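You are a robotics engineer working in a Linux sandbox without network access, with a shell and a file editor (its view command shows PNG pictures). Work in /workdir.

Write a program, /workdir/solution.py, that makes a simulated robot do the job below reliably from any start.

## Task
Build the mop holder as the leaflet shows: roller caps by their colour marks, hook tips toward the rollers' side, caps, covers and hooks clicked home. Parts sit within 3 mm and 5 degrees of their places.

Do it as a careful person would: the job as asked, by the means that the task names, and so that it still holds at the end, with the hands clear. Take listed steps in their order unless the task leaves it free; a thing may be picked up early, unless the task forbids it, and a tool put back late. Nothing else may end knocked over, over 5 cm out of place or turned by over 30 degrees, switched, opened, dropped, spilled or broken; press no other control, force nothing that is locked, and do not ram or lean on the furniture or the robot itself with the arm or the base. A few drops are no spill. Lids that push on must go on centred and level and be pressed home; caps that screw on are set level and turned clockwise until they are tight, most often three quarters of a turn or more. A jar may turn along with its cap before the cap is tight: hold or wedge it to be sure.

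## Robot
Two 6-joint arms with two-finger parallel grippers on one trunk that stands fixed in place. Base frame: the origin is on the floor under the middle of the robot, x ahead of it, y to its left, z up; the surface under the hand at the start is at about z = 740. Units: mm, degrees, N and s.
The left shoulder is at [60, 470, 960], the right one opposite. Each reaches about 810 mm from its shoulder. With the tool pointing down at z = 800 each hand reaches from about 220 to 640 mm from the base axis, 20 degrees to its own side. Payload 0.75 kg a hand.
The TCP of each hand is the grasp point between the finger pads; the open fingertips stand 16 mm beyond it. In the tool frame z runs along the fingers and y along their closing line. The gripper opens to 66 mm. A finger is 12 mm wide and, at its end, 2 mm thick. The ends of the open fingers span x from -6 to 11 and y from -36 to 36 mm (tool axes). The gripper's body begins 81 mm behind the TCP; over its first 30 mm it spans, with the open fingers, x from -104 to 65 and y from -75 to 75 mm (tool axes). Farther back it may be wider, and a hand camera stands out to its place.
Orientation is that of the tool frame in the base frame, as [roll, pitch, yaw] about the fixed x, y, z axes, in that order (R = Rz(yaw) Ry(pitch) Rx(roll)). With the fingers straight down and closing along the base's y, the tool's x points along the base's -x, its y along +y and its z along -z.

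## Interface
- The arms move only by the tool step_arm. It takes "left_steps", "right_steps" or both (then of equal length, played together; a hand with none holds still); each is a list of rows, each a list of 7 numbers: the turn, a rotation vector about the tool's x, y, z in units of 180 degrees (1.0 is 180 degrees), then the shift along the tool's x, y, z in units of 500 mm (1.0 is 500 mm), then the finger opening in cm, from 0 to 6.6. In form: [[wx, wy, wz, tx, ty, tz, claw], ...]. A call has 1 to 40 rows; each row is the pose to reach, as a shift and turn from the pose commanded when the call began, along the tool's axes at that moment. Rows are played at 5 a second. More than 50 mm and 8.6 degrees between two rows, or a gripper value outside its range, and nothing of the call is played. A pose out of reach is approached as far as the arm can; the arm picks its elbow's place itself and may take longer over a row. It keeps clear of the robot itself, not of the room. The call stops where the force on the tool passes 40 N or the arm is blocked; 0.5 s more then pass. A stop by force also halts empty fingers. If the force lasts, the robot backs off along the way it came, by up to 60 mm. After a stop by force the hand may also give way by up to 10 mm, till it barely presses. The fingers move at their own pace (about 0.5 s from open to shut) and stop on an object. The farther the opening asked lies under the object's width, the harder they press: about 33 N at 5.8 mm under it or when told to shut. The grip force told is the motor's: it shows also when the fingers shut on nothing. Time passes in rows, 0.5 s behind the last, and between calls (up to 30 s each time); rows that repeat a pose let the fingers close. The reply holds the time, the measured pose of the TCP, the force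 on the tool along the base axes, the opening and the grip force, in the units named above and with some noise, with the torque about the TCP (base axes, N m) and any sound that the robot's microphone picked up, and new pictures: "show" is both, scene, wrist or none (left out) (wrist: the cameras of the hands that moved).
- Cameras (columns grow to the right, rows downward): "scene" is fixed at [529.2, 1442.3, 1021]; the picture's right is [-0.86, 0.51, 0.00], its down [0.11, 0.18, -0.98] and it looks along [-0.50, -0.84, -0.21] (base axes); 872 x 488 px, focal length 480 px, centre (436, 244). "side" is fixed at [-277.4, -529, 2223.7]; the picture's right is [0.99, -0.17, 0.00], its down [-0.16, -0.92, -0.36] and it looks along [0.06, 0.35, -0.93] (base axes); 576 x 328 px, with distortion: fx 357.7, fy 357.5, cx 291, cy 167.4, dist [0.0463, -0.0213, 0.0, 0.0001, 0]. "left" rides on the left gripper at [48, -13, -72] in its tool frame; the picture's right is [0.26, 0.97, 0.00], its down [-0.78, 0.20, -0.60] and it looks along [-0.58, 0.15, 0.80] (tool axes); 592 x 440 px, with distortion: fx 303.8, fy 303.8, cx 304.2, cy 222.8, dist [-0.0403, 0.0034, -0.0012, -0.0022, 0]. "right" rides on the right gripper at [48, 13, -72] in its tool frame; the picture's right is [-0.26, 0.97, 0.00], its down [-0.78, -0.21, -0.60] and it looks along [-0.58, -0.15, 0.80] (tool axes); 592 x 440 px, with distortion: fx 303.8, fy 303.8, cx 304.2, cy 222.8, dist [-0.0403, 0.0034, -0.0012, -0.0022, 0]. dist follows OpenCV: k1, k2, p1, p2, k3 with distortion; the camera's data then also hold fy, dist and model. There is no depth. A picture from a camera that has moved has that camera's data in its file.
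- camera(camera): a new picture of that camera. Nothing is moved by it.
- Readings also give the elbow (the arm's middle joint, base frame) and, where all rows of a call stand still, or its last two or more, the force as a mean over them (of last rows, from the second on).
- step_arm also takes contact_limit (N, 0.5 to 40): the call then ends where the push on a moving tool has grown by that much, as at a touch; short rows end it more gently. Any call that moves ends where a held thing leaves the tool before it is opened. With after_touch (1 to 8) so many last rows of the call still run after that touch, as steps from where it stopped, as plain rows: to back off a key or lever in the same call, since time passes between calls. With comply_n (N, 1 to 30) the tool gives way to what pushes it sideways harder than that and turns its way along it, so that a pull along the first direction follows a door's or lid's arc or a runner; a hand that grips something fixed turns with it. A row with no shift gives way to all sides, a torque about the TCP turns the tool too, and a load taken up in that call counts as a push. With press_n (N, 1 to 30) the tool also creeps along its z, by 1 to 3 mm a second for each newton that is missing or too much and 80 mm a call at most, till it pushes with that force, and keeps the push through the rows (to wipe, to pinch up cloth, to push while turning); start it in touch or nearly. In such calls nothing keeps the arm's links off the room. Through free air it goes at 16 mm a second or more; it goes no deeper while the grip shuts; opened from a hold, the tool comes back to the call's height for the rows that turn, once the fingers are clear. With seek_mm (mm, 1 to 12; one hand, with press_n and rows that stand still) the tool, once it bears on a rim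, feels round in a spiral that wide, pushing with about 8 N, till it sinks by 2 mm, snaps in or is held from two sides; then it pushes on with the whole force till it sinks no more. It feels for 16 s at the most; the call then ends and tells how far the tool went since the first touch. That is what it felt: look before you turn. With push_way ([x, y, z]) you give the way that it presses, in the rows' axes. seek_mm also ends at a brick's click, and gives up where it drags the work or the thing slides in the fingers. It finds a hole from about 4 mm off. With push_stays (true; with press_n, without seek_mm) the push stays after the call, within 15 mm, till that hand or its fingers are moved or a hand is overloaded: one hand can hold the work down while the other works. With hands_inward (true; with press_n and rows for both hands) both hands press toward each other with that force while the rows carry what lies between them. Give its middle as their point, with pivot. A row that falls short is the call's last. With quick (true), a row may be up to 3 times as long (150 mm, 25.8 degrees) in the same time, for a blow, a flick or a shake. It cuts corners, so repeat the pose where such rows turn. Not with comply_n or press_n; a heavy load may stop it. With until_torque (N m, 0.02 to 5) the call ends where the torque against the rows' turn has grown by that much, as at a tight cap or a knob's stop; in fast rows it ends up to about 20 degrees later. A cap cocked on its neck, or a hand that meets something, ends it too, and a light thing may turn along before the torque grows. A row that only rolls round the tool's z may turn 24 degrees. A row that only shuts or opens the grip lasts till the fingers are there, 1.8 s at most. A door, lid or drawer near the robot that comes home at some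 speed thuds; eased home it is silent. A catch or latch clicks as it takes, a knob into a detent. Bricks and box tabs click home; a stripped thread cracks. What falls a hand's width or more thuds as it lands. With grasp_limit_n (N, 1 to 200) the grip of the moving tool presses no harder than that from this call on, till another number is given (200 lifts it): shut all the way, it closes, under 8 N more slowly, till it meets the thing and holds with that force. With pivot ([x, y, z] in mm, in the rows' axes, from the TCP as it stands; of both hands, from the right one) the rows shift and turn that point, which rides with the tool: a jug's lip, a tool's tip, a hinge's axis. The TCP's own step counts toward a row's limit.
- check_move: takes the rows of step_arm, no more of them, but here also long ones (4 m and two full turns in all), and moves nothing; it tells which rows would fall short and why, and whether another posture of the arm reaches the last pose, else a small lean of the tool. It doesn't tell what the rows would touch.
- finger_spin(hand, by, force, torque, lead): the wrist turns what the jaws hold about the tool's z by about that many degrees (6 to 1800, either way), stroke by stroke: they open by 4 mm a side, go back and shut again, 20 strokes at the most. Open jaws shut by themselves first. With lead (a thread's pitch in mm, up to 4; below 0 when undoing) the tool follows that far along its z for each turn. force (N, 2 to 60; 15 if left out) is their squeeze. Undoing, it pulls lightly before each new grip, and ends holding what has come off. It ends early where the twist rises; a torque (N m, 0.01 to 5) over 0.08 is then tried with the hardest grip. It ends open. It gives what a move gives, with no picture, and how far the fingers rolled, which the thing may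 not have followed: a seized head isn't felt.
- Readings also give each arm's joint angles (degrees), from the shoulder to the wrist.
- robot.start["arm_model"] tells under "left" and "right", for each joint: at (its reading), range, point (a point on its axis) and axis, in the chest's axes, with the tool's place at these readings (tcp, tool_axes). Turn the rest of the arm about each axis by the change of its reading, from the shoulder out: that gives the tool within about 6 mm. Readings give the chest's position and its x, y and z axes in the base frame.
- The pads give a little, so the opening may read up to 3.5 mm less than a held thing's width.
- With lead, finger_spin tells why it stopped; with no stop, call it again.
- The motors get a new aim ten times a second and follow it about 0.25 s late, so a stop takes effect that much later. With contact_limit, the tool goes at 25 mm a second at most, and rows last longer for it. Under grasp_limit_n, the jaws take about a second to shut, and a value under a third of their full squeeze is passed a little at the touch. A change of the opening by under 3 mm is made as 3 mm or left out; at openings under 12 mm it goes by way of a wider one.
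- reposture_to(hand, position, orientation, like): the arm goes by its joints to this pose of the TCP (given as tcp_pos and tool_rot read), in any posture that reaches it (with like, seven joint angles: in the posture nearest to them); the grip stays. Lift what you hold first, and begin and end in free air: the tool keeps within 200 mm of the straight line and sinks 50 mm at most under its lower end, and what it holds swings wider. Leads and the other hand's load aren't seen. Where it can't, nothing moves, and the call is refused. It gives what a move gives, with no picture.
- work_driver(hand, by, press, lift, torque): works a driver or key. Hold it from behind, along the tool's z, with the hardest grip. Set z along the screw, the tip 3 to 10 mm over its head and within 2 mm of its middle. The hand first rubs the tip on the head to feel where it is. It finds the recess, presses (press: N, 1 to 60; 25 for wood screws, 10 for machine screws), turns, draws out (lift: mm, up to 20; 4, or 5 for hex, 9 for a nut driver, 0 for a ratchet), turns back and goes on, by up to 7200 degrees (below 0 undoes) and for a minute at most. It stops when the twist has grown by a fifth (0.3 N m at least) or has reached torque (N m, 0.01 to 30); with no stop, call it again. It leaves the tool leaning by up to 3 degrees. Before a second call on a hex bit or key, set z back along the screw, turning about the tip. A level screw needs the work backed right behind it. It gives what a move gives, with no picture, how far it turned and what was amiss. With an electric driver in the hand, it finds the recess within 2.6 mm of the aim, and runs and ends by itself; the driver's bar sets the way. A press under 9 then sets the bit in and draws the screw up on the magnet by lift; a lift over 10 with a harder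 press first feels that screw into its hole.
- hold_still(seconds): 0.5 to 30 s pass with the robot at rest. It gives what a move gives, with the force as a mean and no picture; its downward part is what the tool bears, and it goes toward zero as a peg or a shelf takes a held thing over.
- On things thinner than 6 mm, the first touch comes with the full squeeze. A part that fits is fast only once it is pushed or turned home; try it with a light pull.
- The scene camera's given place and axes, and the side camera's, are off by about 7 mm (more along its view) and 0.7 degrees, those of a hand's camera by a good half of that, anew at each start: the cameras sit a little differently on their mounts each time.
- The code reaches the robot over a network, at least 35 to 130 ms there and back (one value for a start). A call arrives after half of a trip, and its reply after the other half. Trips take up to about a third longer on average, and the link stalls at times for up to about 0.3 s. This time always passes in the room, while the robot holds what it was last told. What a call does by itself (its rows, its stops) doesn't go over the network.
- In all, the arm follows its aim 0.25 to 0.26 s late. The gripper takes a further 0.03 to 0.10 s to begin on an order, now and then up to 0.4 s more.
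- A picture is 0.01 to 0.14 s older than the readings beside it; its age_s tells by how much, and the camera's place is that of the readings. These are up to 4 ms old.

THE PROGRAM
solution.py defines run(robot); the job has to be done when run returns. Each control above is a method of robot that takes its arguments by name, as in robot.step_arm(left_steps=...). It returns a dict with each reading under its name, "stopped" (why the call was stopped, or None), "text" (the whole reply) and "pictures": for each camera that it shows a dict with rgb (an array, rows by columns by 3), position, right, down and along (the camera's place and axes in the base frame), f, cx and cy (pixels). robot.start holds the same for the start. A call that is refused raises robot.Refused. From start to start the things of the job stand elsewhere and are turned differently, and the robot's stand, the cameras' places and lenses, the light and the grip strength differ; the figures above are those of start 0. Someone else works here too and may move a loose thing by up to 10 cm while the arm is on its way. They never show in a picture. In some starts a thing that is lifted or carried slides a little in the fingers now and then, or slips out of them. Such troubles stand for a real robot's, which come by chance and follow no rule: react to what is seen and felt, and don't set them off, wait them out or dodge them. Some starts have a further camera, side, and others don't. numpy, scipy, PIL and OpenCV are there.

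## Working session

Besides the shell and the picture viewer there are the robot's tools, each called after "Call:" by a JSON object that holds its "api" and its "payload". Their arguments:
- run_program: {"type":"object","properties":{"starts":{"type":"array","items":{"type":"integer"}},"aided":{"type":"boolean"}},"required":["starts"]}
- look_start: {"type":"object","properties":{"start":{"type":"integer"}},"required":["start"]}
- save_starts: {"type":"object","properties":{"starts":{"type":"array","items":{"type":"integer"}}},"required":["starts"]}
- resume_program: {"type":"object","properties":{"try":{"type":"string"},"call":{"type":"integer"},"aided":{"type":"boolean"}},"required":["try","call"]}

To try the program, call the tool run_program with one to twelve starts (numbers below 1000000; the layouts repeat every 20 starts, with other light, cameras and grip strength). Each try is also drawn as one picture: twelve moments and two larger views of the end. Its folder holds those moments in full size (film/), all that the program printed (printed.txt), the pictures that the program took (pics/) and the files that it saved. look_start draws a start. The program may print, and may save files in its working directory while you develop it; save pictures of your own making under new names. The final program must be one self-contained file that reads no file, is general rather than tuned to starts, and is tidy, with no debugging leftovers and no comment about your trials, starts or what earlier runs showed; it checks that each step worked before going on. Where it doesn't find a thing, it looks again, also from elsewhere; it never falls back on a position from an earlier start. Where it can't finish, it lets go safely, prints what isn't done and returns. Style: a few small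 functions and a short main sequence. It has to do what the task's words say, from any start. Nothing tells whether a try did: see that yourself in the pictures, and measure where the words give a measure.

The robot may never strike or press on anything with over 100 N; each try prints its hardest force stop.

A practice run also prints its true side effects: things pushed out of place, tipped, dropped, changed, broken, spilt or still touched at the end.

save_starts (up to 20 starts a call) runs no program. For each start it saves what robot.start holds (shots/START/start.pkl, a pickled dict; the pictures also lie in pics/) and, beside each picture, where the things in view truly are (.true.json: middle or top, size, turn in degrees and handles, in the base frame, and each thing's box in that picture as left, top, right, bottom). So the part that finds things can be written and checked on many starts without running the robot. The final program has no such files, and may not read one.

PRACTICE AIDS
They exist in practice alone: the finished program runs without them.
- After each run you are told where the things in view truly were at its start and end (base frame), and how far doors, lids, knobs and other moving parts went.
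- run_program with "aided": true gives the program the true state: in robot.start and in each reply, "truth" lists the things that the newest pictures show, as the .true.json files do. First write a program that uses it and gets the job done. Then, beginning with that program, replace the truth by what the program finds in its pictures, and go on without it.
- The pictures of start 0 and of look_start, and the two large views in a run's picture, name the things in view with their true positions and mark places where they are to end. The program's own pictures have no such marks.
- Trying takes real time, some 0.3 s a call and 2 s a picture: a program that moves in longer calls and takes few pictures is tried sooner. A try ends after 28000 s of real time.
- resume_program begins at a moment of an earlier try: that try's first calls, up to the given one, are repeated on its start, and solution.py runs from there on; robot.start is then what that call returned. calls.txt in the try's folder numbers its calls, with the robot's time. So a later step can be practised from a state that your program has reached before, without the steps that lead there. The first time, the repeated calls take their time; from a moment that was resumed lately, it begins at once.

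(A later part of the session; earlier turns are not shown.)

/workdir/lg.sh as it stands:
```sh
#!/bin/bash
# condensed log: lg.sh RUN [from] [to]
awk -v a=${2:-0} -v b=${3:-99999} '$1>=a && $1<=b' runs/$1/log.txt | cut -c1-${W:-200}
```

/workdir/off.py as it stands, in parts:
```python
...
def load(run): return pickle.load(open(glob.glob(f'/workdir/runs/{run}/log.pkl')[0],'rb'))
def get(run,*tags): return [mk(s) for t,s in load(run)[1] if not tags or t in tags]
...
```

```bash
cd /workdir && ./lg.sh 029_start114 | grep -v "lower\|push\| plate \|in hand" | cut -c1-190 | awk 'NR>12' | grep -v "^ *[0-9]* *sees *$" | head -150
```

```text
  77    sees ho_(454,-352)90/54? le(596,-341)99/74? co(520,-359)94/98 co(557,-405)92/95 st(465,-416)0/0?
  79    sees ho_(410,-419)97/97 ho(460,-413)92/89 le(596,-341)99/96 co(519,-359)92/91 co(556,-405)92/83
  79 level [57.5 24. ] right cost 12.4 from [ 596.3 -341.9  744. ] to [405.6  37.6 752. ] FINAL lean 25.0 25.0 yaw 24.0 90.5
  81    sees le(596,-342)99/95 co(557,-405)97/88
  86    pick [-0.6 -0.2  0.5] excess 0.0 
 107    RESULT level ok
 107 roller [-140.   12.] left cost 22.3 from [422.6 228.2 739.8] to [347.   0. 740.]  lean 10.0 10.0 yaw -45.0 -60.0
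 111    sees ro(422,228)74/97 st(435,336)0/0? st(496,299)0/0? st(510,340)0/0?
 115    pick [ 0.  -0.5 -0. ] excess -0.2 
 128    down -2.2
 132    sees ro(346,0)93/98
 132 roller [-140.   12.] right cost 0.6 from [346.4   0.  738.2] to [ 419.5 -159.   752. ] FINAL lean 10.0 10.0 yaw 60.0 45.4
 136    sees ro(346,-1)95/97
 139    pick [-0.6  0.6  0.7] excess -0.2 
 156       wiggle 0.5 [ 0.7  0.2 16.1]
 168    RESULT roller ok
 168 roller [-90.  12.] left cost 22.3 from [441.6 342.  743.5] to [347.   0. 740.]  lean 5.1 5.0 yaw -15.0 -60.0
 172    sees ro(441,393)96/84? ro(441,343)98/97 ro(380,343)96/61? bl(507,297)99/84 gr(520,343)78/82
 178    pick [-0.7  0.4 -0.9] excess -0.6 
 191    down -2.5
 195    sees ro(346,0)89/97
 195 roller [-90.  12.] right cost 0.5 from [346.2   0.7 738.4] to [ 419.5 -108.2  752. ] FINAL lean 10.0 10.0 yaw 60.0 45.3
 199    sees ro(345,-1)91/97
 202    pick [ 0.3 -0.1  0.9] excess -0.6 
 226    RESULT roller ok
 226 roller [-25.  12.] left cost 10.1 from [441.4 392.3 743.5] to [418.8 -43.  752. ] FINAL lean 25.1 25.0 yaw 60.0 -59.7
 230    sees ro(380,392)91/49 ro(440,394)94/97 gr(520,343)89/78? st(377,354)0/0? st(513,404)0/0?
 234    pick [ 0.7 -0.7  0.9] excess 0.0 
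 247       wiggle 0.5 [ 1.4 -1.  17.4]
 262    RESULT roller ok
 262 roller [25. 12.] left cost 6.8 from [381.4 292.9 743.4] to [420.3   6.1 752. ] FINAL lean 20.0 20.0 yaw 45.0 -44.9
 264    sees ro(381,294)97/96 st(376,334)0/0?
 269    pick [ 0.2  0.1 -0.2] excess -0.6 
 283       wiggle 0.5 [-0.8  1.  13. ]
 296    RESULT roller ok
 296 roller [90. 12.] left cost 3.1 from [380.2 392.9 744.7] to [418.3  71.9 752. ] FINAL lean 0.0 0.0 yaw -15.0 -74.5
 298    sees ro(381,342)97/89? ro(381,392)99/96 st(514,412)0/0? st(496,302)0/0? st(510,346)0/0?
 302    pick [ 1.   0.  -0.2] excess -0.6 
 330    RESULT roller ok
 330 roller [140.  12.] left cost 0.2 from [381.5 342.  743.6] to [417.1 122.1 752. ] FINAL lean -0.0 0.0 yaw -15.0 -44.4
 332    sees ro(380,342)99/97 bl(508,296)99/80? gr(521,343)85/66?
 337    pick [ 0.6  0.3 -0.1] excess -0.6 
 369    RESULT roller ok
 369 red [-140.   12.] left cost 25.0 from [523.9 412.5 743.9] to [347.   0. 740.]  lean 10.0 10.0 yaw 0.0 -60.0
 371    sees re(522,411)99/98 re(592,407)88/85 bl(506,294)99/95? gr(520,341)99/73? gr(580,341)87/68?
 376    pick [ 3.6 -0.3  5.3] excess -20.7 
 376    MISSED
 380    sees re(526,411)99/98 re(597,407)97/85 gr(524,340)99/98
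 380 red [-140.   12.] left cost 26.6 from [597.4 407.4 743.9] to [347.   0. 740.]  lean 10.0 10.0 yaw -90.0 -60.0
 383    sees re(596,406)96/99 re(525,410)72/68? gr(583,339)99/95 gr(523,341)69/90?
 387    pick [ 0.1 -0.4 -0.5] excess 0.1 
 401    down -3.7
 405    sees re(347,0)99/98
 405 red [-140.   12.] right cost 0.6 from [347.4  -0.7 737.6] to [ 420.6 -160.2  776.2] FINAL lean 10.0 10.0 yaw 60.0 45.6
 409    sees re(347,-1)99/98
 415    pick [-0.2  1.1  0.4] excess 0.3 
 434    heard snap
 439    RESULT red ok
 439 red [-90.  12.] left cost 26.4 from [526.2 411.2 743.9] to [347.   0. 740.]  lean 5.0 5.0 yaw 90.0 -60.0
 442    sees re(526,410)99/97
 446    pick [-0.4 -0.1 -0.6] excess -0.1 
 460    down -3.1
 464    sees re(346,0)99/98
 464 red [-90.  12.] right cost 0.4 from [346.9  -0.7 737.4] to [ 418.9 -112.3  776.2] FINAL lean 10.0 10.0 yaw 60.0 45.5
 468    sees re(346,-1)99/98
 474    pick [ 0.1 -0.5  0.1] excess 0.1 
 490    heard snap
 495    RESULT red ok
 495 blue [-25.  12.] left cost 9.4 from [506.7 294.7 743.2] to [418.  -47.6 776.2] FINAL lean 30.0 30.0 yaw 30.0 -59.7
 498    sees bl(509,296)99/92 gr(523,342)73/85?
 502    pick [ 0.5 -0.4  1. ] excess 0.1 
 517       wiggle 0.5 [-0.2  1.3  0. ]
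 525    heard snap
 530    RESULT blue ok
 530 blue [25. 12.] left cost 9.5 from [600.5 272.8 743.8] to [417.    5.4 776.2] FINAL lean 25.0 25.0 yaw -75.0 -44.9
 532    sees bl(602,271)99/96 st(587,337)0/0?
 537    pick [ 0.3  0.  -0.3] excess -0.1 
 554       wiggle 0.5 [-1.7  2.  -0.1]
 561    heard snap
 566    RESULT blue ok
 566 green [90. 12.] left cost 0.2 from [524.4 340.5 742.6] to [413.4  73.6 776.2] FINAL lean 5.0 5.0 yaw -15.0 -44.7
 568    sees gr(525,341)99/98 gr(585,341)99/86
 572    pick [0.2 0.3 0.6] excess -0.1 
 593    heard snap
 598    RESULT green ok
 598 green [140.  12.] left cost 0.5 from [585.8 341.4 743.4] to [413.7 123.  776.2] FINAL lean 10.0 10.0 yaw -15.0 -44.7
 600    sees gr(585,341)99/96
 604    pick [ 0.7  0.3 -0. ] excess -0.3 
 625    heard snap
 630    RESULT green ok
 630 hook [-172.5  -28. ] right cost 7.3 from [ 460.6 -413.8  744. ] to [ 454.8 -187.8  752. ] FINAL lean 10.0 10.0 yaw -94.5 90.4
 634    sees ho(460,-413)99/96 ho_(409,-418)99/59? ho_(409,-342)92/42 co(557,-406)96/91
 639    pick [-0.4  0.7  0. ] excess 1.4 
 662    heard snap
 667    RESULT hook ok
 667 hook [-57.5 -28. ] right cost 41.2 from [ 448.3 -347.1  754.5] to [ 468.  -387.   747.1]  lean 42.0 -30.0 yaw 137.8 30.0
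 669    sees ho_(411,-418)94/69? ho_(410,-342)92/92 ho_(454,-352)95/82 co(520,-358)93/98
 674    pick [-0.4  0.2  0.3] excess 1.4 
 684    down 1.3
 688    sees ho_(410,-342)82/94 ho(469,-384)92/96 co(520,-359)97/94 co(558,-405)92/82? st(416,-415)0/0?
 688 hook [-57.5 -28. ] right cost 4.9 from [ 469.2 -384.8  745.1] to [454.1 -72.  752. ] FINAL lean 10.1 10.0 yaw 27.8 90.5
 690    sees ho_(410,-342)91/93 ho(468,-385)99/96 co(520,-359)68/81 co(557,-405)85/69
 697    pick [-0.2  1.  -0.1] excess 1.2 
 711    heard snap
 716    RESULT hook ok
 716 hook [ 57.5 -28. ] right cost 72.3 from [ 405.8 -336.6  754.4] to [ 430.  -343.   747.1]  lean 42.0 -30.0 yaw 129.0 120.0
 718    sees ho_(410,-342)94/92 co(521,-358)94/64?
 723    pick [0.1 0.3 0.1] excess 1.4 
 733    down 1.4
 737    sees ho(430,-342)79/97 co(522,-359)97/85
 737 hook [ 57.5 -28. ] right cost 35.8 from [ 430.3 -342.7  744.7] to [453.3  43.2 752. ] FINAL lean 30.0 30.0 yaw 121.5 90.8
 739    sees ho(430,-341)99/97 co(522,-357)96/97
 744    pick [-0.4  0.1 -0.8] excess 1.4 
 782    PRESS HOME left 1.7 lean 24.0
 784    heard snap
 789    RESULT hook ok
 789 hook [172.5 -28. ] right cost 92.9 from [ 416.8 -423.8  754.6] to [505.    0.  744.4]  lean -30.0 34.0 yaw 145.9 60.0
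 794    sees ho_(412,-418)96/97 co(522,-359)90/89
 797    pick [0.4 0.9 1. ] excess 1.2 
 807    down 0.9
 811    sees ho(502,-4)96/74?
 811 hook [172.5 -28. ] left cost 52.3 from [505.   0. 740.] to [447.  161.6 752. ] FINAL lean 25.0 25.0 yaw -30.0 -179.0
 815    sees ho(502,-4)90/94?
 815    not there
 815 no move for hook
 818    sees ho(503,-5)99/95
 818 hook [172.5 -28. ] left cost 81.6 from [503.2  -5.2 739.9] to [447.  161.6 752. ] FINAL lean 25.0 25.0 yaw -37.8 -179.0
 820    sees ho(502,-3)99/96?
 820    not there
 820 no move for hook
 823    sees ho(502,-4)99/92
 823 hook [172.5 -28. ] right cost 87.7 from [502.4  -4.6 740.1] to [505.   0. 740.]  lean 30.0 30.0 yaw 52.4 30.0
 826    sees ho(502,-4)94/96
 832    pick [0.3 0.8 1.1] excess 1.4 
 843    down 0.7
 847    sees ho(505,0)99/90?
 847 hook [172.5 -28. ] left cost 51.5 from [505.   0. 740.] to [447.  161.6 752. ] FINAL lean 25.0 25.0 yaw -60.0 -179.0
 851    sees ho(505,0)99/87?
 851    not there
 851 no move for hook
 854    sees ho(505,-1)97/93
 854 hook [172.5 -28. ] left cost 82.0 from [505.3  -1.2 740.2] to [447.  161.6 752. ] FINAL lean 25.0 25.0 yaw -59.8 -179.0
 856    sees ho(505,0)99/94?
 856    not there
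 856 no move for hook
 859 no move for hook
 861 no move for hook
 863 no move for hook
 865 no move for hook
 867 no move for hook
```

```bash
cd /workdir && ./lg.sh 029_start114 867 | grep -v "lower\|push\| plate \|in hand" | cut -c1-190 | grep -v "^ *[0-9]* *sees *$" | head -70; echo ======; ./lg.sh 029_start117 | grep -v "lower\|push\| plate \|in hand" | cut -c1-170 | grep -B6 -A3 "no move\|MISSED" | head -120
```

```text
 867 no move for hook
 869 no move for hook
 871    sees ho(505,0)99/90
 871 hook [172.5 -28. ] left cost 111.2 from [505.2  -0.7 740.2] to [447.  161.6 752. ] FINAL lean 25.0 25.0 yaw -58.1 -179.0
 874    sees ho(505,0)99/98
 878    pick [-0.7  0.5 -0.3] excess 1.4 
 888       wiggle 0.5 [ 1.3 -1.  13.8]
 889       wiggle 0.8 [ 2.4 -1.9 14. ]
 890       wiggle 1 [ 1.6 -2.6 13.9]
 891       wiggle 1.2 [ 0.6 -2.5 13.9]
 891    BLOCKED
 905       wiggle 0.5 [ 0.3 -0.2 14. ]
 906       wiggle 0.8 [-1.1  0.3 13.8]
 907       wiggle 1 [-1.6  0.3 13.9]
 908       wiggle 1.2 [-2.7  1.  14.1]
 908    BLOCKED
 919       wiggle 0.5 [ 0.5 -0.5 13.8]
 920       wiggle 0.8 [-0.7 -0.4 13.6]
 921       wiggle 1 [-1.6 -0.7 13.4]
 922       wiggle 1.2 [-1.5 -0.9 13.3]
 922    BLOCKED
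 932    down 5.1
 936    sees ho(430,326)99/89?
 936 hook [172.5 -28. ] left cost 6.2 from [430.5 326.2 746.2] to [452.6 156.8 752. ] FINAL lean 10.0 10.0 yaw 3.2 -89.5
 939    sees ho(430,326)99/94
 945    pick [ 0.1 -0.8  0.1] excess 1.4 
 962    heard snap
 967    RESULT hook ok
 967 cover [-205.   12.] right cost 0.2 from [ 522.4 -359.4  743.8] to [ 415.2 -223.   752. ] FINAL lean -0.1 0.0 yaw 15.0 30.0
 971    sees co(521,-359)97/90
 978    pick [-0.9 -0.3 -0.5] excess -0.2 
 996    heard snap
1001    RESULT cover ok
1001 cover [205.  12.] right cost 21.6 from [ 557.9 -405.9  744.4] to [347.   0. 740.]  lean 9.9 10.0 yaw 15.0 60.0
1003    sees co(559,-405)94/81
1007    pick [0.6 0.3 0.3] excess 0.0 
1018    down -0.2
1022    sees co(347,1)77/84
1022 cover [205.  12.] left cost 0.9 from [347.9   1.6 739.5] to [414.4 186.8 752. ] FINAL lean 10.0 10.0 yaw -60.0 -44.9
1026    sees co(348,2)87/86
1031    pick [ 0.6 -0.5  0.8] excess -0.2 
1052    heard snap
1057    RESULT cover ok
======
 503    pick [ 0.4  0.4 -1.4] excess 0.0 
 514    down -0.8
 518    sees bl(352,0)99/98
 518 blue [25. 12.] right cost 0.7 from [352.4  -0.8 738.3] to [444.  -90.9 776.2] FINAL lean 10.0 10.0 yaw 60.0 46.8
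 522    sees bl(352,0)99/96
 529    pick [0.8 0.1 0.8] excess -20.7 
 529    MISSED
 533    sees 
 533 no move for blue
 537    sees bl(330,-54)99/94
 537 blue [25. 12.] right cost 0.6 from [330.3 -54.6 739.3] to [444.  -90.9 776.2] FINAL lean 10.0 10.0 yaw 60.0 46.8
 540    sees bl(329,-54)99/97
--
 841 hook [ 57.5 -28. ] right cost 4.4 from [351.   0. 740.] to [ 408.6 -122.   752. ] FINAL lean 10.0 10.0 yaw 90.0 91.3
 843    sees ho(350,-7)99/96
 848    pick [-0.3  0.7  1.2] excess 1.5 
 865       wiggle 0.5 [-1.1  0.1  2.9]
 874    heard snap
 879    RESULT hook ok
 879 no move for hook
 883    sees 
 883 no move for hook
 885    sees 
 885 no move for hook
 887    sees 
 887 no move for hook
 889    sees 
 889 no move for hook
 891    sees 
 891 no move for hook
 893    sees 
 893 no move for hook
 895    sees 
 895 no move for hook
 897    sees 
 897 no move for hook
 899    sees 
 899 no move for hook
 901    sees co(564,-354)83/76?
 901 no move for hook
 903    sees co(564,-354)96/87? st(762,-146)0/0?
 903 no move for hook
 905    sees 
 905 no move for hook
 907    sees 
 907 no move for hook
 909    sees 
 909 no move for hook
 911    sees co(529,-489)94/88
 911 no move for hook
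 913    sees 
 913 no move for hook
 915    sees 
 915 no move for hook
 917    sees 
 917 no move for hook
 919    sees 
 919 no move for hook
 921    sees co(530,-489)87/94 co(564,-355)92/92
 921 no move for hook
 923    sees co(564,-355)99/97
 923 no move for hook
 925    sees co(531,-490)92/97 co(564,-355)99/86?
 925 no move for hook
 927    sees ho_(409,-525)55/97 co(530,-490)88/91 co(564,-355)91/98
 927 hook [172.5 -28. ] right cost 68.7 from [ 401.3 -526.2  750.4] to [351.    0.  744.4]  lean -30.0 34.0 yaw 8.1 90.0
 929    sees ho_(408,-524)64/98 co(530,-489)93/83
```

```bash
cd /workdir && for r in 118 120; do echo == $r; ./lg.sh 029_start$r | grep -v "lower\|push\| plate \|in hand" | cut -c1-170 | grep -B3 -A3 "no move\|MISSED\|RAISED\|not there" | head -90; done
```

```text
== 118
 268    sees ro(300,-2)96/98
 268 roller [90. 12.] right cost 0.6 from [300.8  -2.1 739.4] to [ 396.4 -106.2  752. ] FINAL lean 5.0 5.0 yaw 75.0 47.0
 272    sees ro(301,-13)95/97
 272    not there
 272 roller [90. 12.] right cost 0.9 from [301.1 -13.7 738.6] to [ 396.4 -106.2  752. ] FINAL lean 10.1 10.0 yaw 60.0 47.0
 274    sees ro(301,-70)94/94
 274    not there
 274 roller [90. 12.] right cost 0.4 from [301.6 -70.  738.9] to [ 396.4 -106.2  752. ] FINAL lean 0.1 0.0 yaw 60.0 47.0
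 277    sees ro(301,-69)95/97
 282    pick [-0.   0.2  0.3] excess -0.2 
--
 415 red [-90.  12.] left cost 9.8 from [569.1 408.3 743.8] to [389.8  73.9 776.2] FINAL lean 5.0 5.0 yaw 0.0 -58.1
 417    sees re(570,407)99/98 st(568,341)0/0?
 423    pick [-0.2 -0.7 -2. ] excess 3.5 
 427    pick [-0.7 -0.4  3.2] excess 3.4 RAISED
 431    pick [ 0.7 -0.4  7.9] excess -20.7 RAISED
 431    MISSED
 435    sees re(577,405)99/98 gr(582,336)99/98
 435 red [-90.  12.] left cost 30.0 from [577.3 405.9 743.5] to [389.8  73.9 776.2] FINAL lean -5.0 -5.0 yaw -90.0 -118.1
 437    sees re(577,406)80/98 bl(538,267)74/86 gr(582,336)97/96
--
 489 blue [25. 12.] left cost 57.1 from [480.8 239.9 739.4] to [391.7 -39.  776.2] FINAL lean 20.0 20.0 yaw -15.0 -58.1
 491    sees bl(481,239)82/86 gr(451,327)91/97
 497    pick [ 1.7 -0.5  1.9] excess 5.1 
 500    pick [ 0.6 -0.6  3.5] excess 3.3 RAISED
 503    pick [-0.5  0.1  6.6] excess 3.1 RAISED
 504    MISSED
 508    sees bl(480,238)95/95 gr(468,332)99/93?
 508 blue [25. 12.] left cost 6.8 from [480.8 238.8 738.4] to [391.7 -39.  776.2] FINAL lean 25.0 25.0 yaw -90.0 -58.1
 510    sees st(480,239)0/0?
 510    not there
 510 no move for blue
 513    sees bl(479,238)99/93
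 513 blue [25. 12.] left cost 24.0 from [479.1 238.5 739.8] to [300.   0. 740.]  lean 5.0 5.0 yaw -75.0 -60.0
 515    sees bl(480,238)80/83 gr(604,307)99/73?
 522    pick [ 4.3 -3.   8.3] excess -20.7 
 522    MISSED
 526    sees bl(480,237)88/87
 526 blue [25. 12.] left cost 24.2 from [480.2 237.7 739. ] to [300.   0. 740.]  lean 5.0 5.0 yaw -90.0 -60.0
 528    sees bl(480,237)76/78
--
 587    RESULT blue ok
 587 green [90. 12.] left cost 19.8 from [582.2 336.6 743.2] to [ 395.5 -102.9  776.2] FINAL lean 30.0 30.0 yaw -75.0 -57.8
 590    sees gr(606,301)99/94? gr(471,328)99/97
 590    not there
 590 green [90. 12.] left cost 21.1 from [606.5 301.4 739.5] to [ 395.5 -102.9  776.2] FINAL lean 30.0 30.0 yaw 0.0 -57.8
 592    sees gr(607,308)99/96
 599    pick [1.2 0.3 2.5] excess 0.1 
--
 687    RESULT green ok
 687 hook [-172.5  -28. ] right cost 57.5 from [ 419.4 -334.8  744. ] to [462.   0. 740.]  lean 25.0 25.0 yaw 87.9 60.0
 689    sees ho(418,-333)99/93? ho_(343,-349)93/61 co(468,-304)81/96? co(486,-368)90/89
 689    not there
 689 hook [-172.5  -28. ] right cost 57.8 from [ 418.  -333.4  745.5] to [462.   0. 740.]  lean 30.0 30.0 yaw -92.1 30.0
 691    sees ho(417,-333)99/95 co(467,-306)98/94
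 696    pick [ 0.3 -0.5 -0.7] excess 1.5 
== 120
 351 roller [140.  12.] right cost 0.6 from [282.4  -0.1 739.9] to [ 386.8 -213.2  752. ] FINAL lean 0.0 0.0 yaw 60.0 45.9
 355    sees ro(282,0)90/97
 360    pick [-0.5  0.2  0.7] excess -26.8 
 360    MISSED
 364    sees 
 364 no move for roller
 368    sees ro(242,86)99/98 bl(493,179)99/92
 368 roller [140.  12.] left cost 25.5 from [242.   86.7 739.8] to [283.   0. 740.]  lean -10.0 -10.0 yaw -0.0 30.0
 370    sees ro(241,86)95/98
--
 656    RESULT green ok
 656 hook [-172.5  -28. ] right cost 22.9 from [ 364.7 -387.   744. ] to [339.4 100.  752. ] FINAL lean 25.0 25.0 yaw -77.5 90.6
 658    sees ho_(325,-373)97/97 ho_(366,-410)75/93? st(366,-383)0/0? st(314,-416)0/0?
 658    not there
 658 hook [-172.5  -28. ] right cost 44.7 from [ 362.6 -402.5  754.6] to [283.    0.  744.4]  lean 42.0 -22.0 yaw 102.2 -60.0
 660    sees ho(368,-408)66/90? ho_(308,-423)93/59? co(460,-432)94/94 st(326,-376)0/0?
 660    not there
 660 hook [-172.5  -28. ] right cost 45.8 from [ 368.9 -408.9  744.3] to [283.   0. 740.]  lean 10.0 10.0 yaw 90.0 90.0
 662    sees ho_(308,-424)87/91? ho_(368,-411)87/97 ho(368,-382)66/77 co(460,-432)90/89 st(328,-380)0/0?
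 662    not there
 662 hook [-172.5  -28. ] right cost 44.8 from [ 366.5 -403.3  754.1] to [283.    0.  744.4]  lean -30.0 34.0 yaw -78.0 120.0
 665    sees ho_(325,-373)88/96 ho(367,-381)85/98 ho_(366,-411)81/97 co(467,-370)92/95 st(299,-419)0/0?
 670    pick [-0.2  0.4  0.5] excess 1.4 
--
 856    sees 
 856 hook [172.5 -28. ] right cost 6.5 from [ 465. -290.  740.] to [ 343.2 -245.   752. ] FINAL lean 10.0 10.0 yaw 90.0 90.6
 859    sees ho_(462,-266)90/97
 859    not there
 859 hook [172.5 -28. ] right cost 46.3 from [ 463.7 -274.5  750.9] to [ 465.  -290.   744.4]  lean -22.0 42.0 yaw 95.9 60.0
 862    sees ho_(462,-267)90/97
 866    pick [-0.1 -0.1 -0.4] excess 1.4 
```

```bash
cd /workdir && ./lg.sh 029_start114 871 946 | grep -v "wiggle" | cut -c1-170 | awk '!/lower/ || NR%3==0'; cat off.py | head -40
```

```text
 871    sees ho(505,0)99/90
 871 hook [172.5 -28. ] left cost 111.2 from [505.2  -0.7 740.2] to [447.  161.6 752. ] FINAL lean 25.0 25.0 yaw -58.1 -179.0
 874    sees ho(505,0)99/98
 878    pick [-0.7  0.5 -0.3] excess 1.4 
 881    in hand 123 0.85 0.89 0.84 0.50 0.44 0.79 0.55 [ 1.8 -0.1  0.8 -0.2  0.1  0.2] 
 881    plate 143 0.81 [422.4 -11.5  91.1] [ 0.2 -0.1  0.1]
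 885       lower [ 0.2 -0.1 14.1] 8.0 [-0.4, 3.0, 15.0]
 891    BLOCKED
 894    in hand 100 0.69 0.73 0.82 0.37 0.39 0.57 0.48 [-0.   0.1 -0.  -0.2  0.1  0.1] 
 894    plate 163 0.87 [425.9 -15.5  90.5] [ 3.5 -4.  -0.6]
 896    in hand 98 0.69 0.72 0.82 0.40 0.41 0.60 0.52 [ 0.   0.  -0.1 -0.1  0.1  0.1] 
 896    plate 150 0.86 [426.1 -15.5  90.6] [ 0.2 -0.   0. ]
 900       lower [ 1.2 -0.7 14. ] 3.5 [-5.2, 4.8, 9.0]
 903       lower [ 1.1 -0.7 13.9] 10.5 [-0.7, 2.0, 12.6]
 908    BLOCKED
 911    in hand 102 0.70 0.70 0.50 0.43 0.42 0.70 0.55 [-0.1  0.   0.1 -0.2  0.1  0.2] 
 911    plate 145 0.86 [426.2 -15.9  90.5] [ 0.1 -0.5 -0. ]
 914       lower [ 0.6 -0.4 13.9] 3.4 [-4.6, 4.8, 6.2]
 917       lower [ 0.8 -0.5 13.7] 10.4 [7.7, -3.0, 17.3]
 922    BLOCKED
 926    in hand 109 0.73 0.82 0.85 0.42 0.54 0.64 0.45 [ 0.1  0.1 -0.5 -0.   0.4 -0. ] 
 930       lower [2.1 0.2 5.7] 5.2 [-5.6, 2.9, 12.2]
 932    down 5.1
 936    sees ho(430,326)99/89?
 936 hook [172.5 -28. ] left cost 6.2 from [430.5 326.2 746.2] to [452.6 156.8 752. ] FINAL lean 10.0 10.0 yaw 3.2 -89.5
 939    sees ho(430,326)99/94
 945    pick [ 0.1 -0.8  0.1] excess 1.4 
"""offline helpers: rebuild views from packs; python3 off.py RUN key key ... -> v/a.png"""
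import pickle, glob, sys
from core import *
from dbg import *
class FakeArm:
    def __init__(s,p): s.p=p; s.mount=p['mount']; s.cast=p.get('cast',np.array([0,-.02])); s.side=p['side']; s.sign=1 if s.side=='left' else -1
    def pose(s,q=None,errors=None): return s.p['cam']@inv(s.mount)
def mk(p):
    if p['rgb'].ndim<3: p['rgb']=cv2.imdecode(p['rgb'],1)
    v=View(p); v.arm=FakeArm(p); v.q=p['q']; v.opening=p['opening']; v.pk=p
    v.hidden=v.cover(inv(p['mount']),fingers(p['opening'])+fingers(p['opening'],KNUCKLE),4); return v
def load(run): return pickle.load(open(glob.glob(f'/workdir/runs/{run}/log.pkl')[0],'rb'))
def get(run,*tags): return [mk(s) for t,s in load(run)[1] if not tags or t in tags]
def shown(p,s=1,box=None):
    if p['rgb'].ndim<3: p['rgb']=cv2.imdecode(p['rgb'],1)
    o=cv2.resize((255*(p['rgb']/255.)**.8).astype(np.uint8),None,fx=s,fy=s,interpolation=cv2.INTER_CUBIC)
    for uv,good in p.get('fits',[]):
        for u,g in zip(uv,good): cv2.circle(o,tuple(np.round((u+.5)*s-.5).astype(int)),0 if s<2 else 1,(255,255,0) if g else (255,0,255),-1)
    return o if box is None else o[int(box[1]*s):int(box[3]*s),int(box[0]*s):int(box[2]*s)].copy()
if __name__=='__main__':
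    ims=[]; S=None; s=1; box=None
    for a in sys.argv[1:]:
        if 'start' in a: S=load(a)[1]
        elif a=='z': s=2; box=(150,40,450,300)
        else:
            lo,hi=(a.split('-')+[a])[:2]
            for k,p in S:
                if int(lo)<=k<=int(hi): o=shown(p,s,box); cv2.putText(o,str(k),(4,16),0,.6,(0,255,255),2); ims.append(o)
    o=tile(ims,3 if len(ims)<10 else 4 if len(ims)<17 else 6); k=min(1,1800/o.shape[1])
    save('/workdir/v/a.png',cv2.resize(o,None,fx=k,fy=k,interpolation=cv2.INTER_AREA))
```

```bash
cd /workdir && ./lg.sh 029_start127 0 200 | cut -c1-170 | awk '!/lower/' | head -120
```

```text
   3 right mount 0.97 [ 50.9   7.1 -66.9]
   6    plate 295 0.94 [ 560.5   24.6 -103.3] [ 80.5  24.6 -13.3]
   8    plate 373 0.94 [ 561.7   21.7 -104.7] [ 1.2 -2.9 -1.4]
  10    plate 492 0.92 [ 562.7   20.6 -104.7] [ 0.9 -1.1 -0. ]
  12    plate 318 0.96 [ 563.3   20.  -105. ] [ 0.6 -0.6 -0.2]
  13 left mount 0.93 [ 49.4 -13.5 -69.1]
  17    plate 293 0.97 [ 575.8    7.9 -106.4] [ 12.5 -12.1  -1.4]
  19    plate 434 0.96 [ 574.3    8.1 -105.9] [-1.4  0.2  0.5]
  21    plate 295 0.99 [ 574.4    7.9 -105.8] [ 0.1 -0.1  0.1]
  23    plate 296 0.99 [ 574.5    7.8 -105.8] [ 0.1 -0.2 -0. ]
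  26 left tray [487.  372.3] -0.4
  28 right tray [ 495.6 -328.6] -0.4
  30    plate 342 0.98 [ 574.4    7.8 -106. ] [-0.1  0.  -0.2]
  34 left holds 9.4
  35 STOPPED right stopped in row 32 (right hand): the arm was blocked; the commanded pose is now the measured one [ 553.5 -126.6  895. ]
  37    plate 244 0.93 [ 575.8   10.1 -105.9] [1.3 2.2 0.1]
  42 right holds 0.0
  48    plate 361 0.98 [ 575.8   10.  -105.9] [ 0. -0.  0.]
  52    plate 282 0.96 [ 576.1   10.2 -106. ] [ 0.3  0.2 -0.1]
  56    plate 341 0.99 [ 576.    10.2 -105.9] [-0.1 -0.   0. ]
  61 left holds 9.4
  63    plate 279 0.96 [ 576.     9.2 -105.8] [-0.  -1.   0.1]
  68 right holds 9.4
  90    plate 387 0.94 [416.2  27.8 -86.3] [-13.1   5.6   3. ]
  94    plate 433 0.95 [407.5  28.7 -88.5] [-8.7  0.9 -2.2]
  99    plate 271 0.98 [406.5  28.  -88.5] [-1.  -0.7  0. ]
 102 left holds 9.4
 104    plate 296 0.97 [406.6  28.  -88.5] [ 0.  0. -0.]
 109 right holds 0.0
 115    plate 317 0.98 [421.   22.3 -85.6] [14.4 -5.7  2.8]
 119    plate 321 0.83 [416.4  15.4 -86.3] [-4.6 -6.9 -0.6]
 124    sees ro(370,272)65/98 ro(379,375)99/95 ro(380,426)90/92 ro(440,424)86/90 ro(439,374)99/92 ro(445,332)97/93 bl(613,323)96/83 bl(502,334)99/90 gr(620,379)96/90 gr(5
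 126    sees re(520,424)99/98 re(573,445)99/97 bl(613,323)99/88 bl(503,334)99/96 gr(621,379)99/93 gr(519,374)86/91
 128    sees re(573,445)99/98 re(520,424)99/99 bl(503,334)99/92 bl(613,323)99/56? gr(621,379)99/96 gr(519,374)99/97
 130    sees ro(369,272)89/96 ro(379,375)99/96 ro(379,425)97/95 ro(439,374)99/96 ro(439,424)99/94 co(705,215)61/97 re(519,424)99/98 re(572,445)99/98 bl(503,334)99/93 bl(6
 132    sees ho_(389,-396)88/95 ho_(423,-334)89/92 ho_(454,-389)86/63 le(599,-280)99/96 co(538,-289)95/90
 134    sees ho_(495,-334)98/94 le(598,-280)99/95 co(524,-436)92/89 co(537,-290)97/96
 136    sees ho_(494,-333)92/95 le(598,-279)99/69? co(523,-436)94/97 co(537,-289)99/47?
 138    sees ho_(455,-388)84/91 ho_(496,-333)94/94 ho_(389,-397)67/92 ho_(424,-332)84/97 le(601,-278)99/95 co(525,-436)96/94 co(539,-288)89/97
 138 level [57.5 24. ] right cost 5.1 from [ 601.6 -278.4  743.9] to [444.1 -40.4 752. ] FINAL lean 20.0 20.0 yaw 14.4 93.7
 140    sees le(600,-281)99/92? co(538,-290)91/93?
 140    not there
 140 no move for level
 144    sees ro(369,273)79/97 ro(380,376)84/91 ro(439,375)90/91 ro(440,425)92/65 co(444,387)90/37 st(377,420)0/0?
 144 no move for level
 146    sees st(366,263)0/0? st(498,325)0/0?
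 146 no move for level
 148    sees 
 148 no move for level
 150    sees ro(445,333)82/95 re(520,425)99/76? re(574,445)96/85? bl(503,334)99/88 gr(520,374)97/90 st(441,366)0/0?
 150 no move for level
 152    sees bl(614,323)99/88 gr(622,379)93/94
 152 no move for level
 154    sees re(574,444)99/84? bl(614,323)99/95 gr(622,379)99/98
 154 no move for level
 156    sees ro(439,374)96/95 ro(439,424)95/95 ro(444,332)99/59? re(572,445)87/97? bl(503,334)99/79?
 156 no move for level
 158    sees ro(379,374)99/83? re(573,444)77/96 re(520,424)99/98 gr(621,379)87/93 st(375,420)0/0?
 158 no move for level
 160    sees ho_(424,-333)99/94 st(454,-377)0/0?
 160 no move for level
 162    sees 
 162 no move for level
 164    sees 
 164 no move for level
 166    sees ho_(495,-333)99/61 co(538,-289)86/91
 166 no move for level
 168    sees le(599,-281)99/95
 168 level [57.5 24. ] right cost 22.6 from [ 599.  -281.9  743.6] to [444.1 -40.4 752. ] FINAL lean 5.0 5.0 yaw 13.7 93.7
 170    sees le(599,-281)99/95 co(538,-290)99/83?
 179    pick [ 0.3 -0.3 -6. ] excess 0.0 
 182    in hand 42 1.00 0.12 0.36 0.41 [-5.3  0.1  0.2  0.   0.2 -0. ] 
 182    plate 293 0.87 [414.6  23.4 -86.7] [-1.8  8.  -0.5]
 184    in hand 41 1.00 1.00 0.69 0.24 [-0.2 -0.1  0.3  0.   0.1 -0.1] 
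 184    plate 293 0.87 [415.2  24.2 -86.7] [0.6 0.7 0.1]
 192 STOPPED right stopped in row 11 (right hand): the force on the tool passed its limit at 41 N (the readings are from after the stop); the commanded pose is now the me
 193       wiggle 0.5 [-5.9  0.9  5. ]
 194       wiggle 0.8 [-10.1  -0.1   6.3]
 195       wiggle 1 [-10.    0.4   6.4]
 196       wiggle 1.2 [-9.   0.7  8.4]
 196    BLOCKED
 199    in hand 40 1.00 0.78 0.68 0.23 [-0.1 -0.  -0.2 -0.  -0.   0.1] 
 199    plate 312 0.84 [419.1  30.  -86.5] [4.  5.9 0.2]
```

```bash
cd /workdir && python3 off.py 029_start114 z 874 881 894 896 911 926 && cp v/a.png v/b.png; python3 - <<'E'
import pickle,numpy as np
np.set_printoptions(precision=1,suppress=True,linewidth=200)
log=pickle.load(open('runs/029_start127/log.pkl','rb'))[0]
for i in list(range(29,44))+list(range(168,193)):
    n,kw,r=log[i]
    side='left' if 'left_steps' in kw else 'right'
    print(i+1,n,side,len(kw.get(side+'_steps',[])),r.get('right_tcp_pos'),r.get('right_joint angles'),r.get('right_force'),r.get('right_gripper_width'), '| L',r.get('left_tcp_pos'))
print(log[34][2]['text'])
E
```

```text
30 camera right 0 None None None None | L None
31 step_arm left 7 [418.1, -311.5, 1062.3] [24.1, 15.7, 0.0, 69.7, -0.4, 107.9, 6.5] [-2.2, -1.8, -0.9] 66.1 | L [617.7, 151.3, 770.4]
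32 step_arm left 1 [418.1, -311.4, 1062.3] [24.1, 15.7, 0.0, 69.7, -0.4, 107.9, 6.4] [-2.0, -1.6, -2.0] 66.1 | L [618.3, 149.3, 772.4]
33 step_arm left 1 [418.1, -311.4, 1062.3] [24.1, 15.7, 0.0, 69.7, -0.4, 107.9, 6.4] [-3.5, -1.3, -0.5] 66.1 | L [617.7, 148.3, 774.5]
34 step_arm left 2 [418.2, -311.3, 1062.2] [24.1, 15.7, 0.0, 69.7, -0.4, 108.0, 6.4] [-1.3, -1.4, -0.1] 66.1 | L [618.4, 147.8, 775.2]
35 step_arm right 32 [556.5, -117.8, 911.2] [36.2, 68.3, 0.0, 3.5, -2.7, 101.6, -1.8] [-3.9, -2.4, -3.2] 40.0 | L [617.9, 147.9, 776.1]
36 reposture_to right 0 [556.9, -118.1, 914.1] [36.2, 67.3, 0.0, 4.9, -2.7, 101.1, -1.9] [-2.7, -1.4, -1.4] 40.0 | L [617.8, 147.9, 775.9]
37 camera right 0 None None None None | L None
38 step_arm right 17 [558.8, -116.4, 927.9] [36.2, 67.1, 0.0, 2.7, -2.7, 101.4, -1.9] [6.4, 4.7, 3.2] 40.0 | L [617.8, 147.9, 775.9]
39 step_arm right 4 [557.1, -117.9, 913.6] [36.2, 65.2, 0.0, 9.2, -2.7, 99.1, -1.9] [-0.6, -0.1, -1.6] 40.0 | L [617.8, 147.9, 775.9]
40 step_arm right 2 [553.6, -122.1, 875.2] [36.0, 63.6, 0.0, 19.7, -2.7, 93.6, -1.5] [0.3, 0.6, 1.7] 40.0 | L [617.9, 147.9, 776.0]
41 step_arm right 1 [550.5, -127.2, 864.1] [35.9, 64.9, 0.0, 19.3, -2.7, 95.0, -1.4] [-0.5, 0.1, -1.2] 40.0 | L [617.9, 147.9, 775.9]
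42 step_arm right 2 [551.6, -126.8, 861.3] [35.8, 64.1, 0.0, 21.5, -2.7, 93.1, -1.5] [8.7, 5.9, -0.9] 0.0 | L [618.0, 147.9, 775.9]
43 step_arm left 2 [551.7, -126.9, 861.6] [35.8, 64.0, 0.0, 21.5, -2.7, 93.1, -1.5] [7.9, 6.8, -1.2] 0.0 | L [618.5, 148.0, 775.5]
44 step_arm right 2 [553.3, -125.4, 877.7] [35.8, 63.5, 0.0, 19.4, -2.7, 94.5, -1.4] [-5.0, -3.4, -0.7] 30.1 | L [618.4, 148.0, 775.4]
169 step_arm right 9 [580.2, -271.1, 792.7] [22.3, 49.8, 0.0, 63.1, -4.2, 63.4, 6.9] [1.3, 1.4, 2.8] 66.1 | L [394.9, 522.2, 923.7]
170 camera right 0 None None None None | L None
171 step_arm right 4 [596.6, -272.9, 762.7] [21.1, 56.0, 0.0, 56.8, -3.1, 63.5, 4.7] [-7.2, -3.4, 1.3] 19.4 | L [394.9, 522.2, 923.6]
172 step_arm right 1 [597.2, -272.9, 770.5] [21.1, 56.1, 0.0, 55.1, -3.0, 65.9, 4.7] [-4.9, -1.8, -0.1] 19.4 | L [394.9, 522.2, 923.5]
173 step_arm right 1 [597.7, -273.1, 774.1] [21.1, 56.1, 0.0, 54.3, -3.1, 67.0, 4.7] [-7.6, -2.6, -0.4] 19.4 | L [394.9, 522.2, 923.5]
174 step_arm right 1 [597.7, -272.6, 777.3] [21.1, 56.1, 0.0, 53.5, -3.0, 68.1, 4.6] [-8.5, -2.6, 0.1] 19.4 | L [394.9, 522.3, 923.4]
175 step_arm right 2 [602.2, -271.3, 760.2] [21.1, 56.3, 0.0, 56.8, -3.2, 61.4, 4.5] [1.9, 1.6, 16.4] 19.4 | L [394.8, 522.3, 923.4]
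176 step_arm right 1 [602.6, -271.2, 760.2] [21.0, 56.6, 0.0, 56.2, -3.0, 62.0, 4.3] [-11.0, -4.5, 12.0] 19.4 | L [394.8, 522.3, 923.3]
177 step_arm right 1 [603.2, -270.9, 760.3] [21.0, 56.8, 0.0, 55.8, -2.9, 62.2, 4.2] [-11.5, -4.7, 12.5] 19.4 | L [394.8, 522.3, 923.3]
178 step_arm right 1 [603.3, -270.9, 760.3] [21.0, 57.0, 0.0, 55.4, -3.0, 62.6, 4.3] [-9.7, -3.5, 12.4] 19.4 | L [394.8, 522.3, 923.2]
179 step_arm right 2 [603.7, -270.1, 760.2] [21.1, 57.2, 0.0, 55.0, -3.0, 63.0, 4.3] [-8.8, -3.3, 10.9] 10.8 | L [394.8, 522.3, 923.2]
180 step_arm right 4 [596.3, -272.0, 772.9] [21.3, 57.0, 0.0, 52.7, -3.0, 69.0, 3.9] [0.0, -1.2, -2.8] 10.8 | L [394.8, 522.2, 923.2]
181 step_arm right 18 [437.4, -29.6, 771.5] [48.9, 58.3, 0.0, 50.3, 1.6, 68.8, -48.4] [-5.8, -8.6, 29.5] 10.8 | L [395.1, 522.2, 923.2]
182 camera right 0 None None None None | L None
183 step_arm right 3 [438.3, -27.8, 771.9] [49.1, 58.4, 0.0, 50.1, 1.0, 68.5, -47.5] [3.0, 1.5, 14.4] 10.8 | L [395.1, 522.2, 923.2]
184 camera right 0 None None None None | L None
185 step_arm right 3 [440.4, -24.5, 772.0] [49.2, 58.8, 0.0, 49.2, 0.8, 68.2, -47.2] [1.7, 0.9, 16.7] 11.0 | L [395.2, 522.3, 923.2]
186 step_arm right 1 [441.4, -23.0, 771.9] [49.3, 59.2, 0.0, 48.5, 0.8, 68.4, -47.2] [-6.7, -10.2, 10.8] 10.8 | L [395.2, 522.3, 923.2]
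187 step_arm right 1 [441.7, -21.8, 772.0] [49.4, 60.2, 0.0, 46.5, 0.5, 70.0, -46.9] [-7.5, -9.8, 9.6] 10.8 | L [395.2, 522.3, 923.1]
188 step_arm right 1 [441.7, -21.7, 772.0] [49.4, 60.2, 0.0, 46.4, 0.5, 70.1, -46.9] [-4.6, -7.7, 10.9] 10.8 | L [395.2, 522.3, 923.1]
189 step_arm right 1 [442.1, -21.5, 771.5] [49.3, 61.4, 0.0, 44.1, 0.7, 72.0, -47.1] [-7.7, -12.7, 27.7] 10.8 | L [395.2, 522.3, 923.1]
190 step_arm right 1 [442.2, -21.4, 771.5] [49.3, 61.6, 0.0, 43.7, 0.8, 72.4, -47.1] [4.7, 1.3, 34.0] 10.8 | L [395.2, 522.3, 923.1]
191 step_arm right 1 [442.0, -21.5, 771.5] [49.3, 61.8, 0.0, 43.3, 0.8, 72.8, -47.1] [-3.2, -4.9, 27.6] 10.8 | L [395.2, 522.3, 923.1]
192 step_arm right 18 [441.2, -22.1, 771.9] [49.5, 62.0, 0.0, 42.9, 0.3, 73.5, -47.0] [-4.3, -5.3, -0.4] 10.8 | L [395.3, 522.3, 923.0]
193 reposture_to right 0 [434.0, -22.7, 772.1] [50.1, 61.2, 0.0, 44.3, 0.1, 73.8, -46.5] [7.7, 7.6, -2.5] 10.8 | L [395.3, 522.3, 923.0]
clock: 71.8
left_tcp_pos: [617.9, 147.9, 776.1]
left_tool_rot: [177.2, 24.1, 145.5]
left_force: [-2.1, 1.6, 0.2]
left_wrist_torque: [0.01, -0.13, 0.1]
left_gripper_width: 9.5
left_finger_force: 32.8
left_joint angles: [30.3, 57.3, 0.0, 54.9, -1.5, 43.6, -2.8]
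left_elbow: [306.0, 326.0, 1072.1]
right_tcp_pos: [556.5, -117.8, 911.2]
right_tool_rot: [-177.2, 6.6, -142.5]
right_force: [-3.9, -2.4, -3.2]
right_wrist_torque: [-0.03, 0.03, 0.01]
right_gripper_width: 40.0
right_finger_force: 0.0
right_joint angles: [36.2, 68.3, 0.0, 3.5, -2.7, 101.6, -1.8]
right_elbow: [302.9, -291.9, 1016.0]
right joints allow a turn about the tool's z of: [170.0, -170.0]
chest position: [0.2, -0.1, 959.9]
chest axes: [[1.0, 0.0, -0.0001], [0.0, 1.0, 0.0], [0.0001, 0.0, 1.0]]
stops so far: 1
stopped in row 32 (right hand): the arm was blocked; the commanded pose is now the measured one
```

View /workdir/v/b.png

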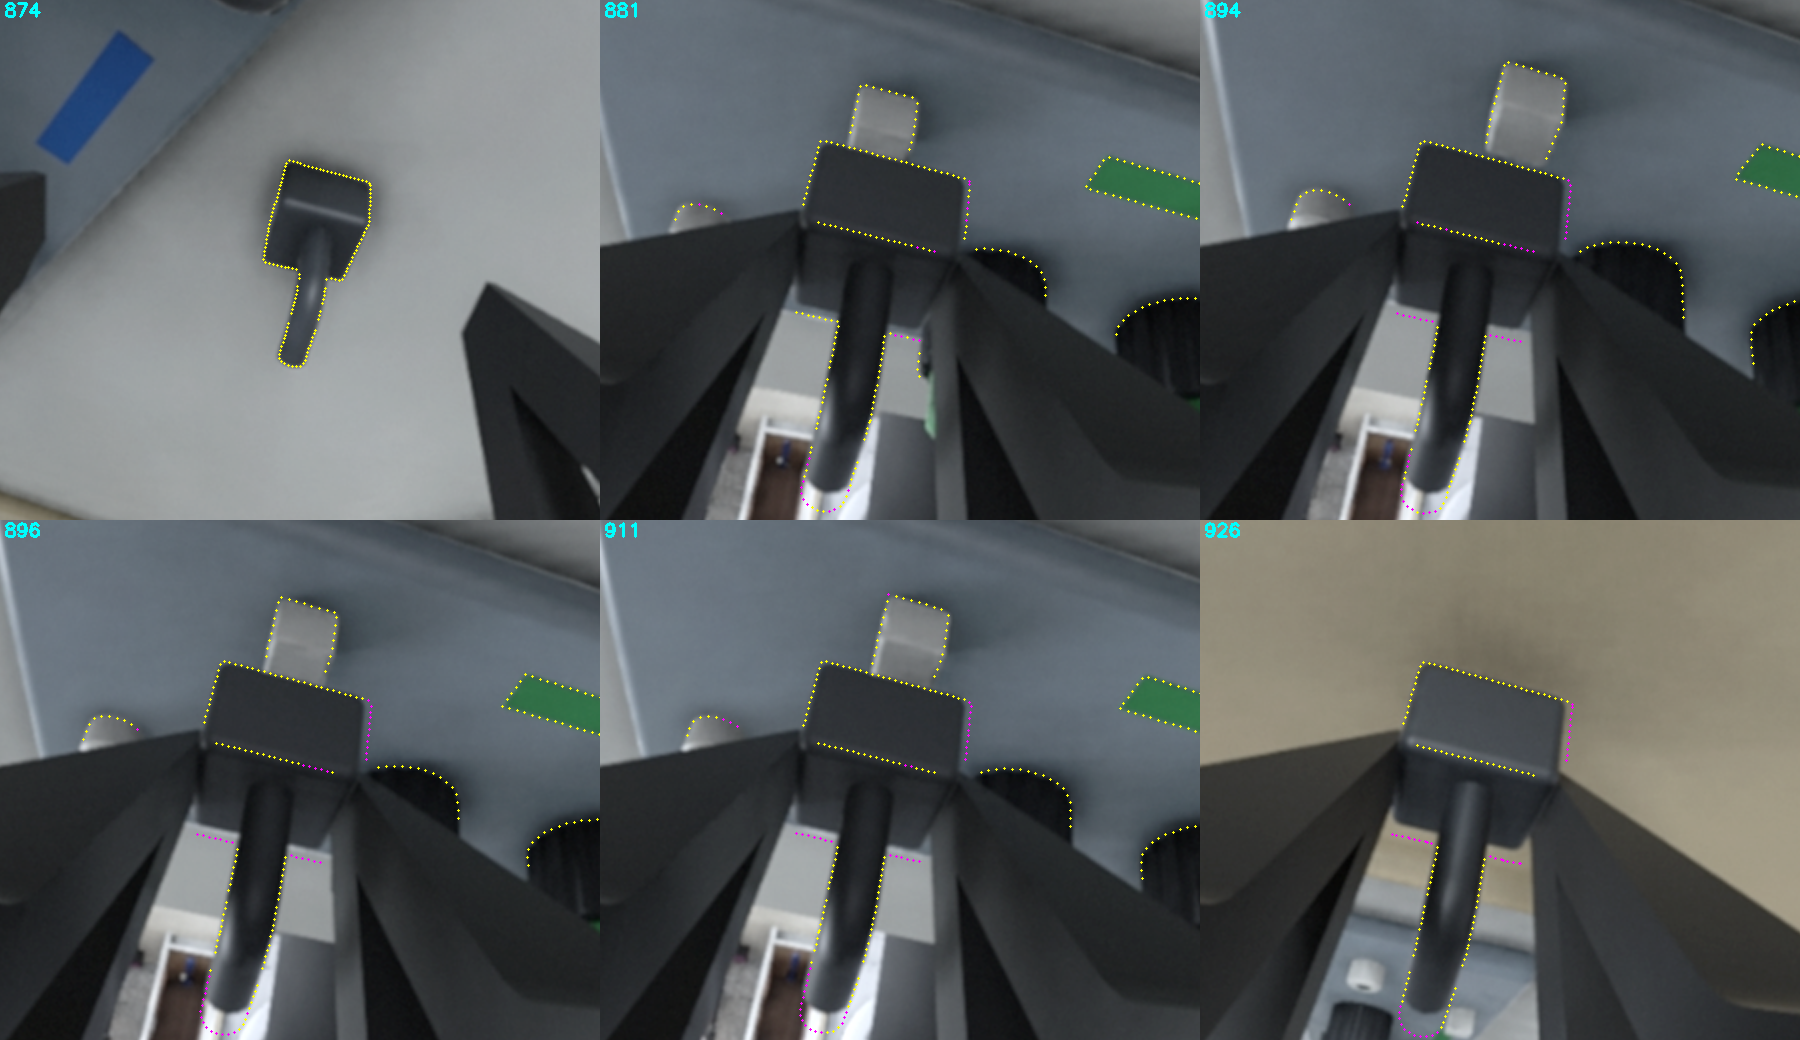

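```bash
cd /workdir && python3 - <<'E'
import pickle,numpy as np,glob,re,collections
known=('clock','left_','right_','chest','left joints','right joints','stops so far')
for d in sorted(glob.glob('runs/029_*')):
    log=pickle.load(open(d+'/log.pkl','rb'))[0]
    c=collections.defaultdict(list)
    for i,(n,kw,r) in enumerate(log):
        if n=='camera': continue
        for l in r['text'].split('\n'):
            if not l.startswith(known): c[re.sub(r'[-\d.]+','#',l)[:150]].append(i+1)
    print(d)
    for k,v in c.items(): print('   ',len(v),v[:8],k)
print([k for k in log[5][2]], [k for k in log[6][2]])
E
```

```text
runs/029_start114
    12 [434, 490, 525, 561, 593, 625, 662, 711] heard: snap
runs/029_start115
    12 [420, 449, 482, 512, 574, 632, 688, 754] heard: snap
runs/029_start116
    1 [739] stopped in row # (right hand): the force on the tool passed its limit at # N (the readings are from after the stop); the commanded pose is now the mea
runs/029_start117
    12 [431, 460, 488, 567, 621, 675, 762, 816] heard: snap
runs/029_start118
    12 [410, 456, 484, 582, 623, 682, 740, 795] heard: snap
runs/029_start119
    12 [425, 459, 487, 546, 607, 672, 728, 815] heard: snap
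runs/029_start120
    12 [450, 479, 506, 534, 592, 651, 712, 743] heard: snap
runs/029_start121
    12 [385, 415, 447, 477, 517, 579, 634, 662] heard: snap
runs/029_start122
    12 [404, 438, 468, 522, 576, 630, 684, 736] heard: snap
runs/029_start123
    12 [445, 520, 550, 603, 661, 709, 761, 811] heard: snap
runs/029_start127
    1 [35] stopped in row # (right hand): the arm was blocked; the commanded pose is now the measured one
    1 [38] right hand out of reach, approached as far as the arm can: row # (row #: joint # at its end (# is at the shoulder); short by # mm and # degrees)
    2 [39, 50] right hand out of reach, approached as far as the arm can: row # (row #: the arm is stretched; short by # mm and # degrees)
    2 [192, 774] stopped in row # (right hand): the force on the tool passed its limit at # N (the readings are from after the stop); the commanded pose is now the mea
    12 [546, 580, 617, 645, 678, 728, 1112, 1190] heard: snap
runs/029_start131
    12 [413, 448, 485, 513, 546, 606, 664, 699] heard: snap
['stopped', 'text', 'clock', 'left_tcp_pos', 'left_tool_rot', 'left_force', 'left_wrist_torque', 'left_gripper_width', 'left_finger_force', 'left_joint angles', 'left_elbow', 'right_tcp_pos', 'right_tool_rot', 'right_force', 'right_wrist_torque', 'right_gripper_width', 'right_finger_force', 'right_joint angles', 'right_elbow', "right joints allow a turn about the tool's z of", 'chest position', 'chest axes'] ['stopped', 'text', 'taken']
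```

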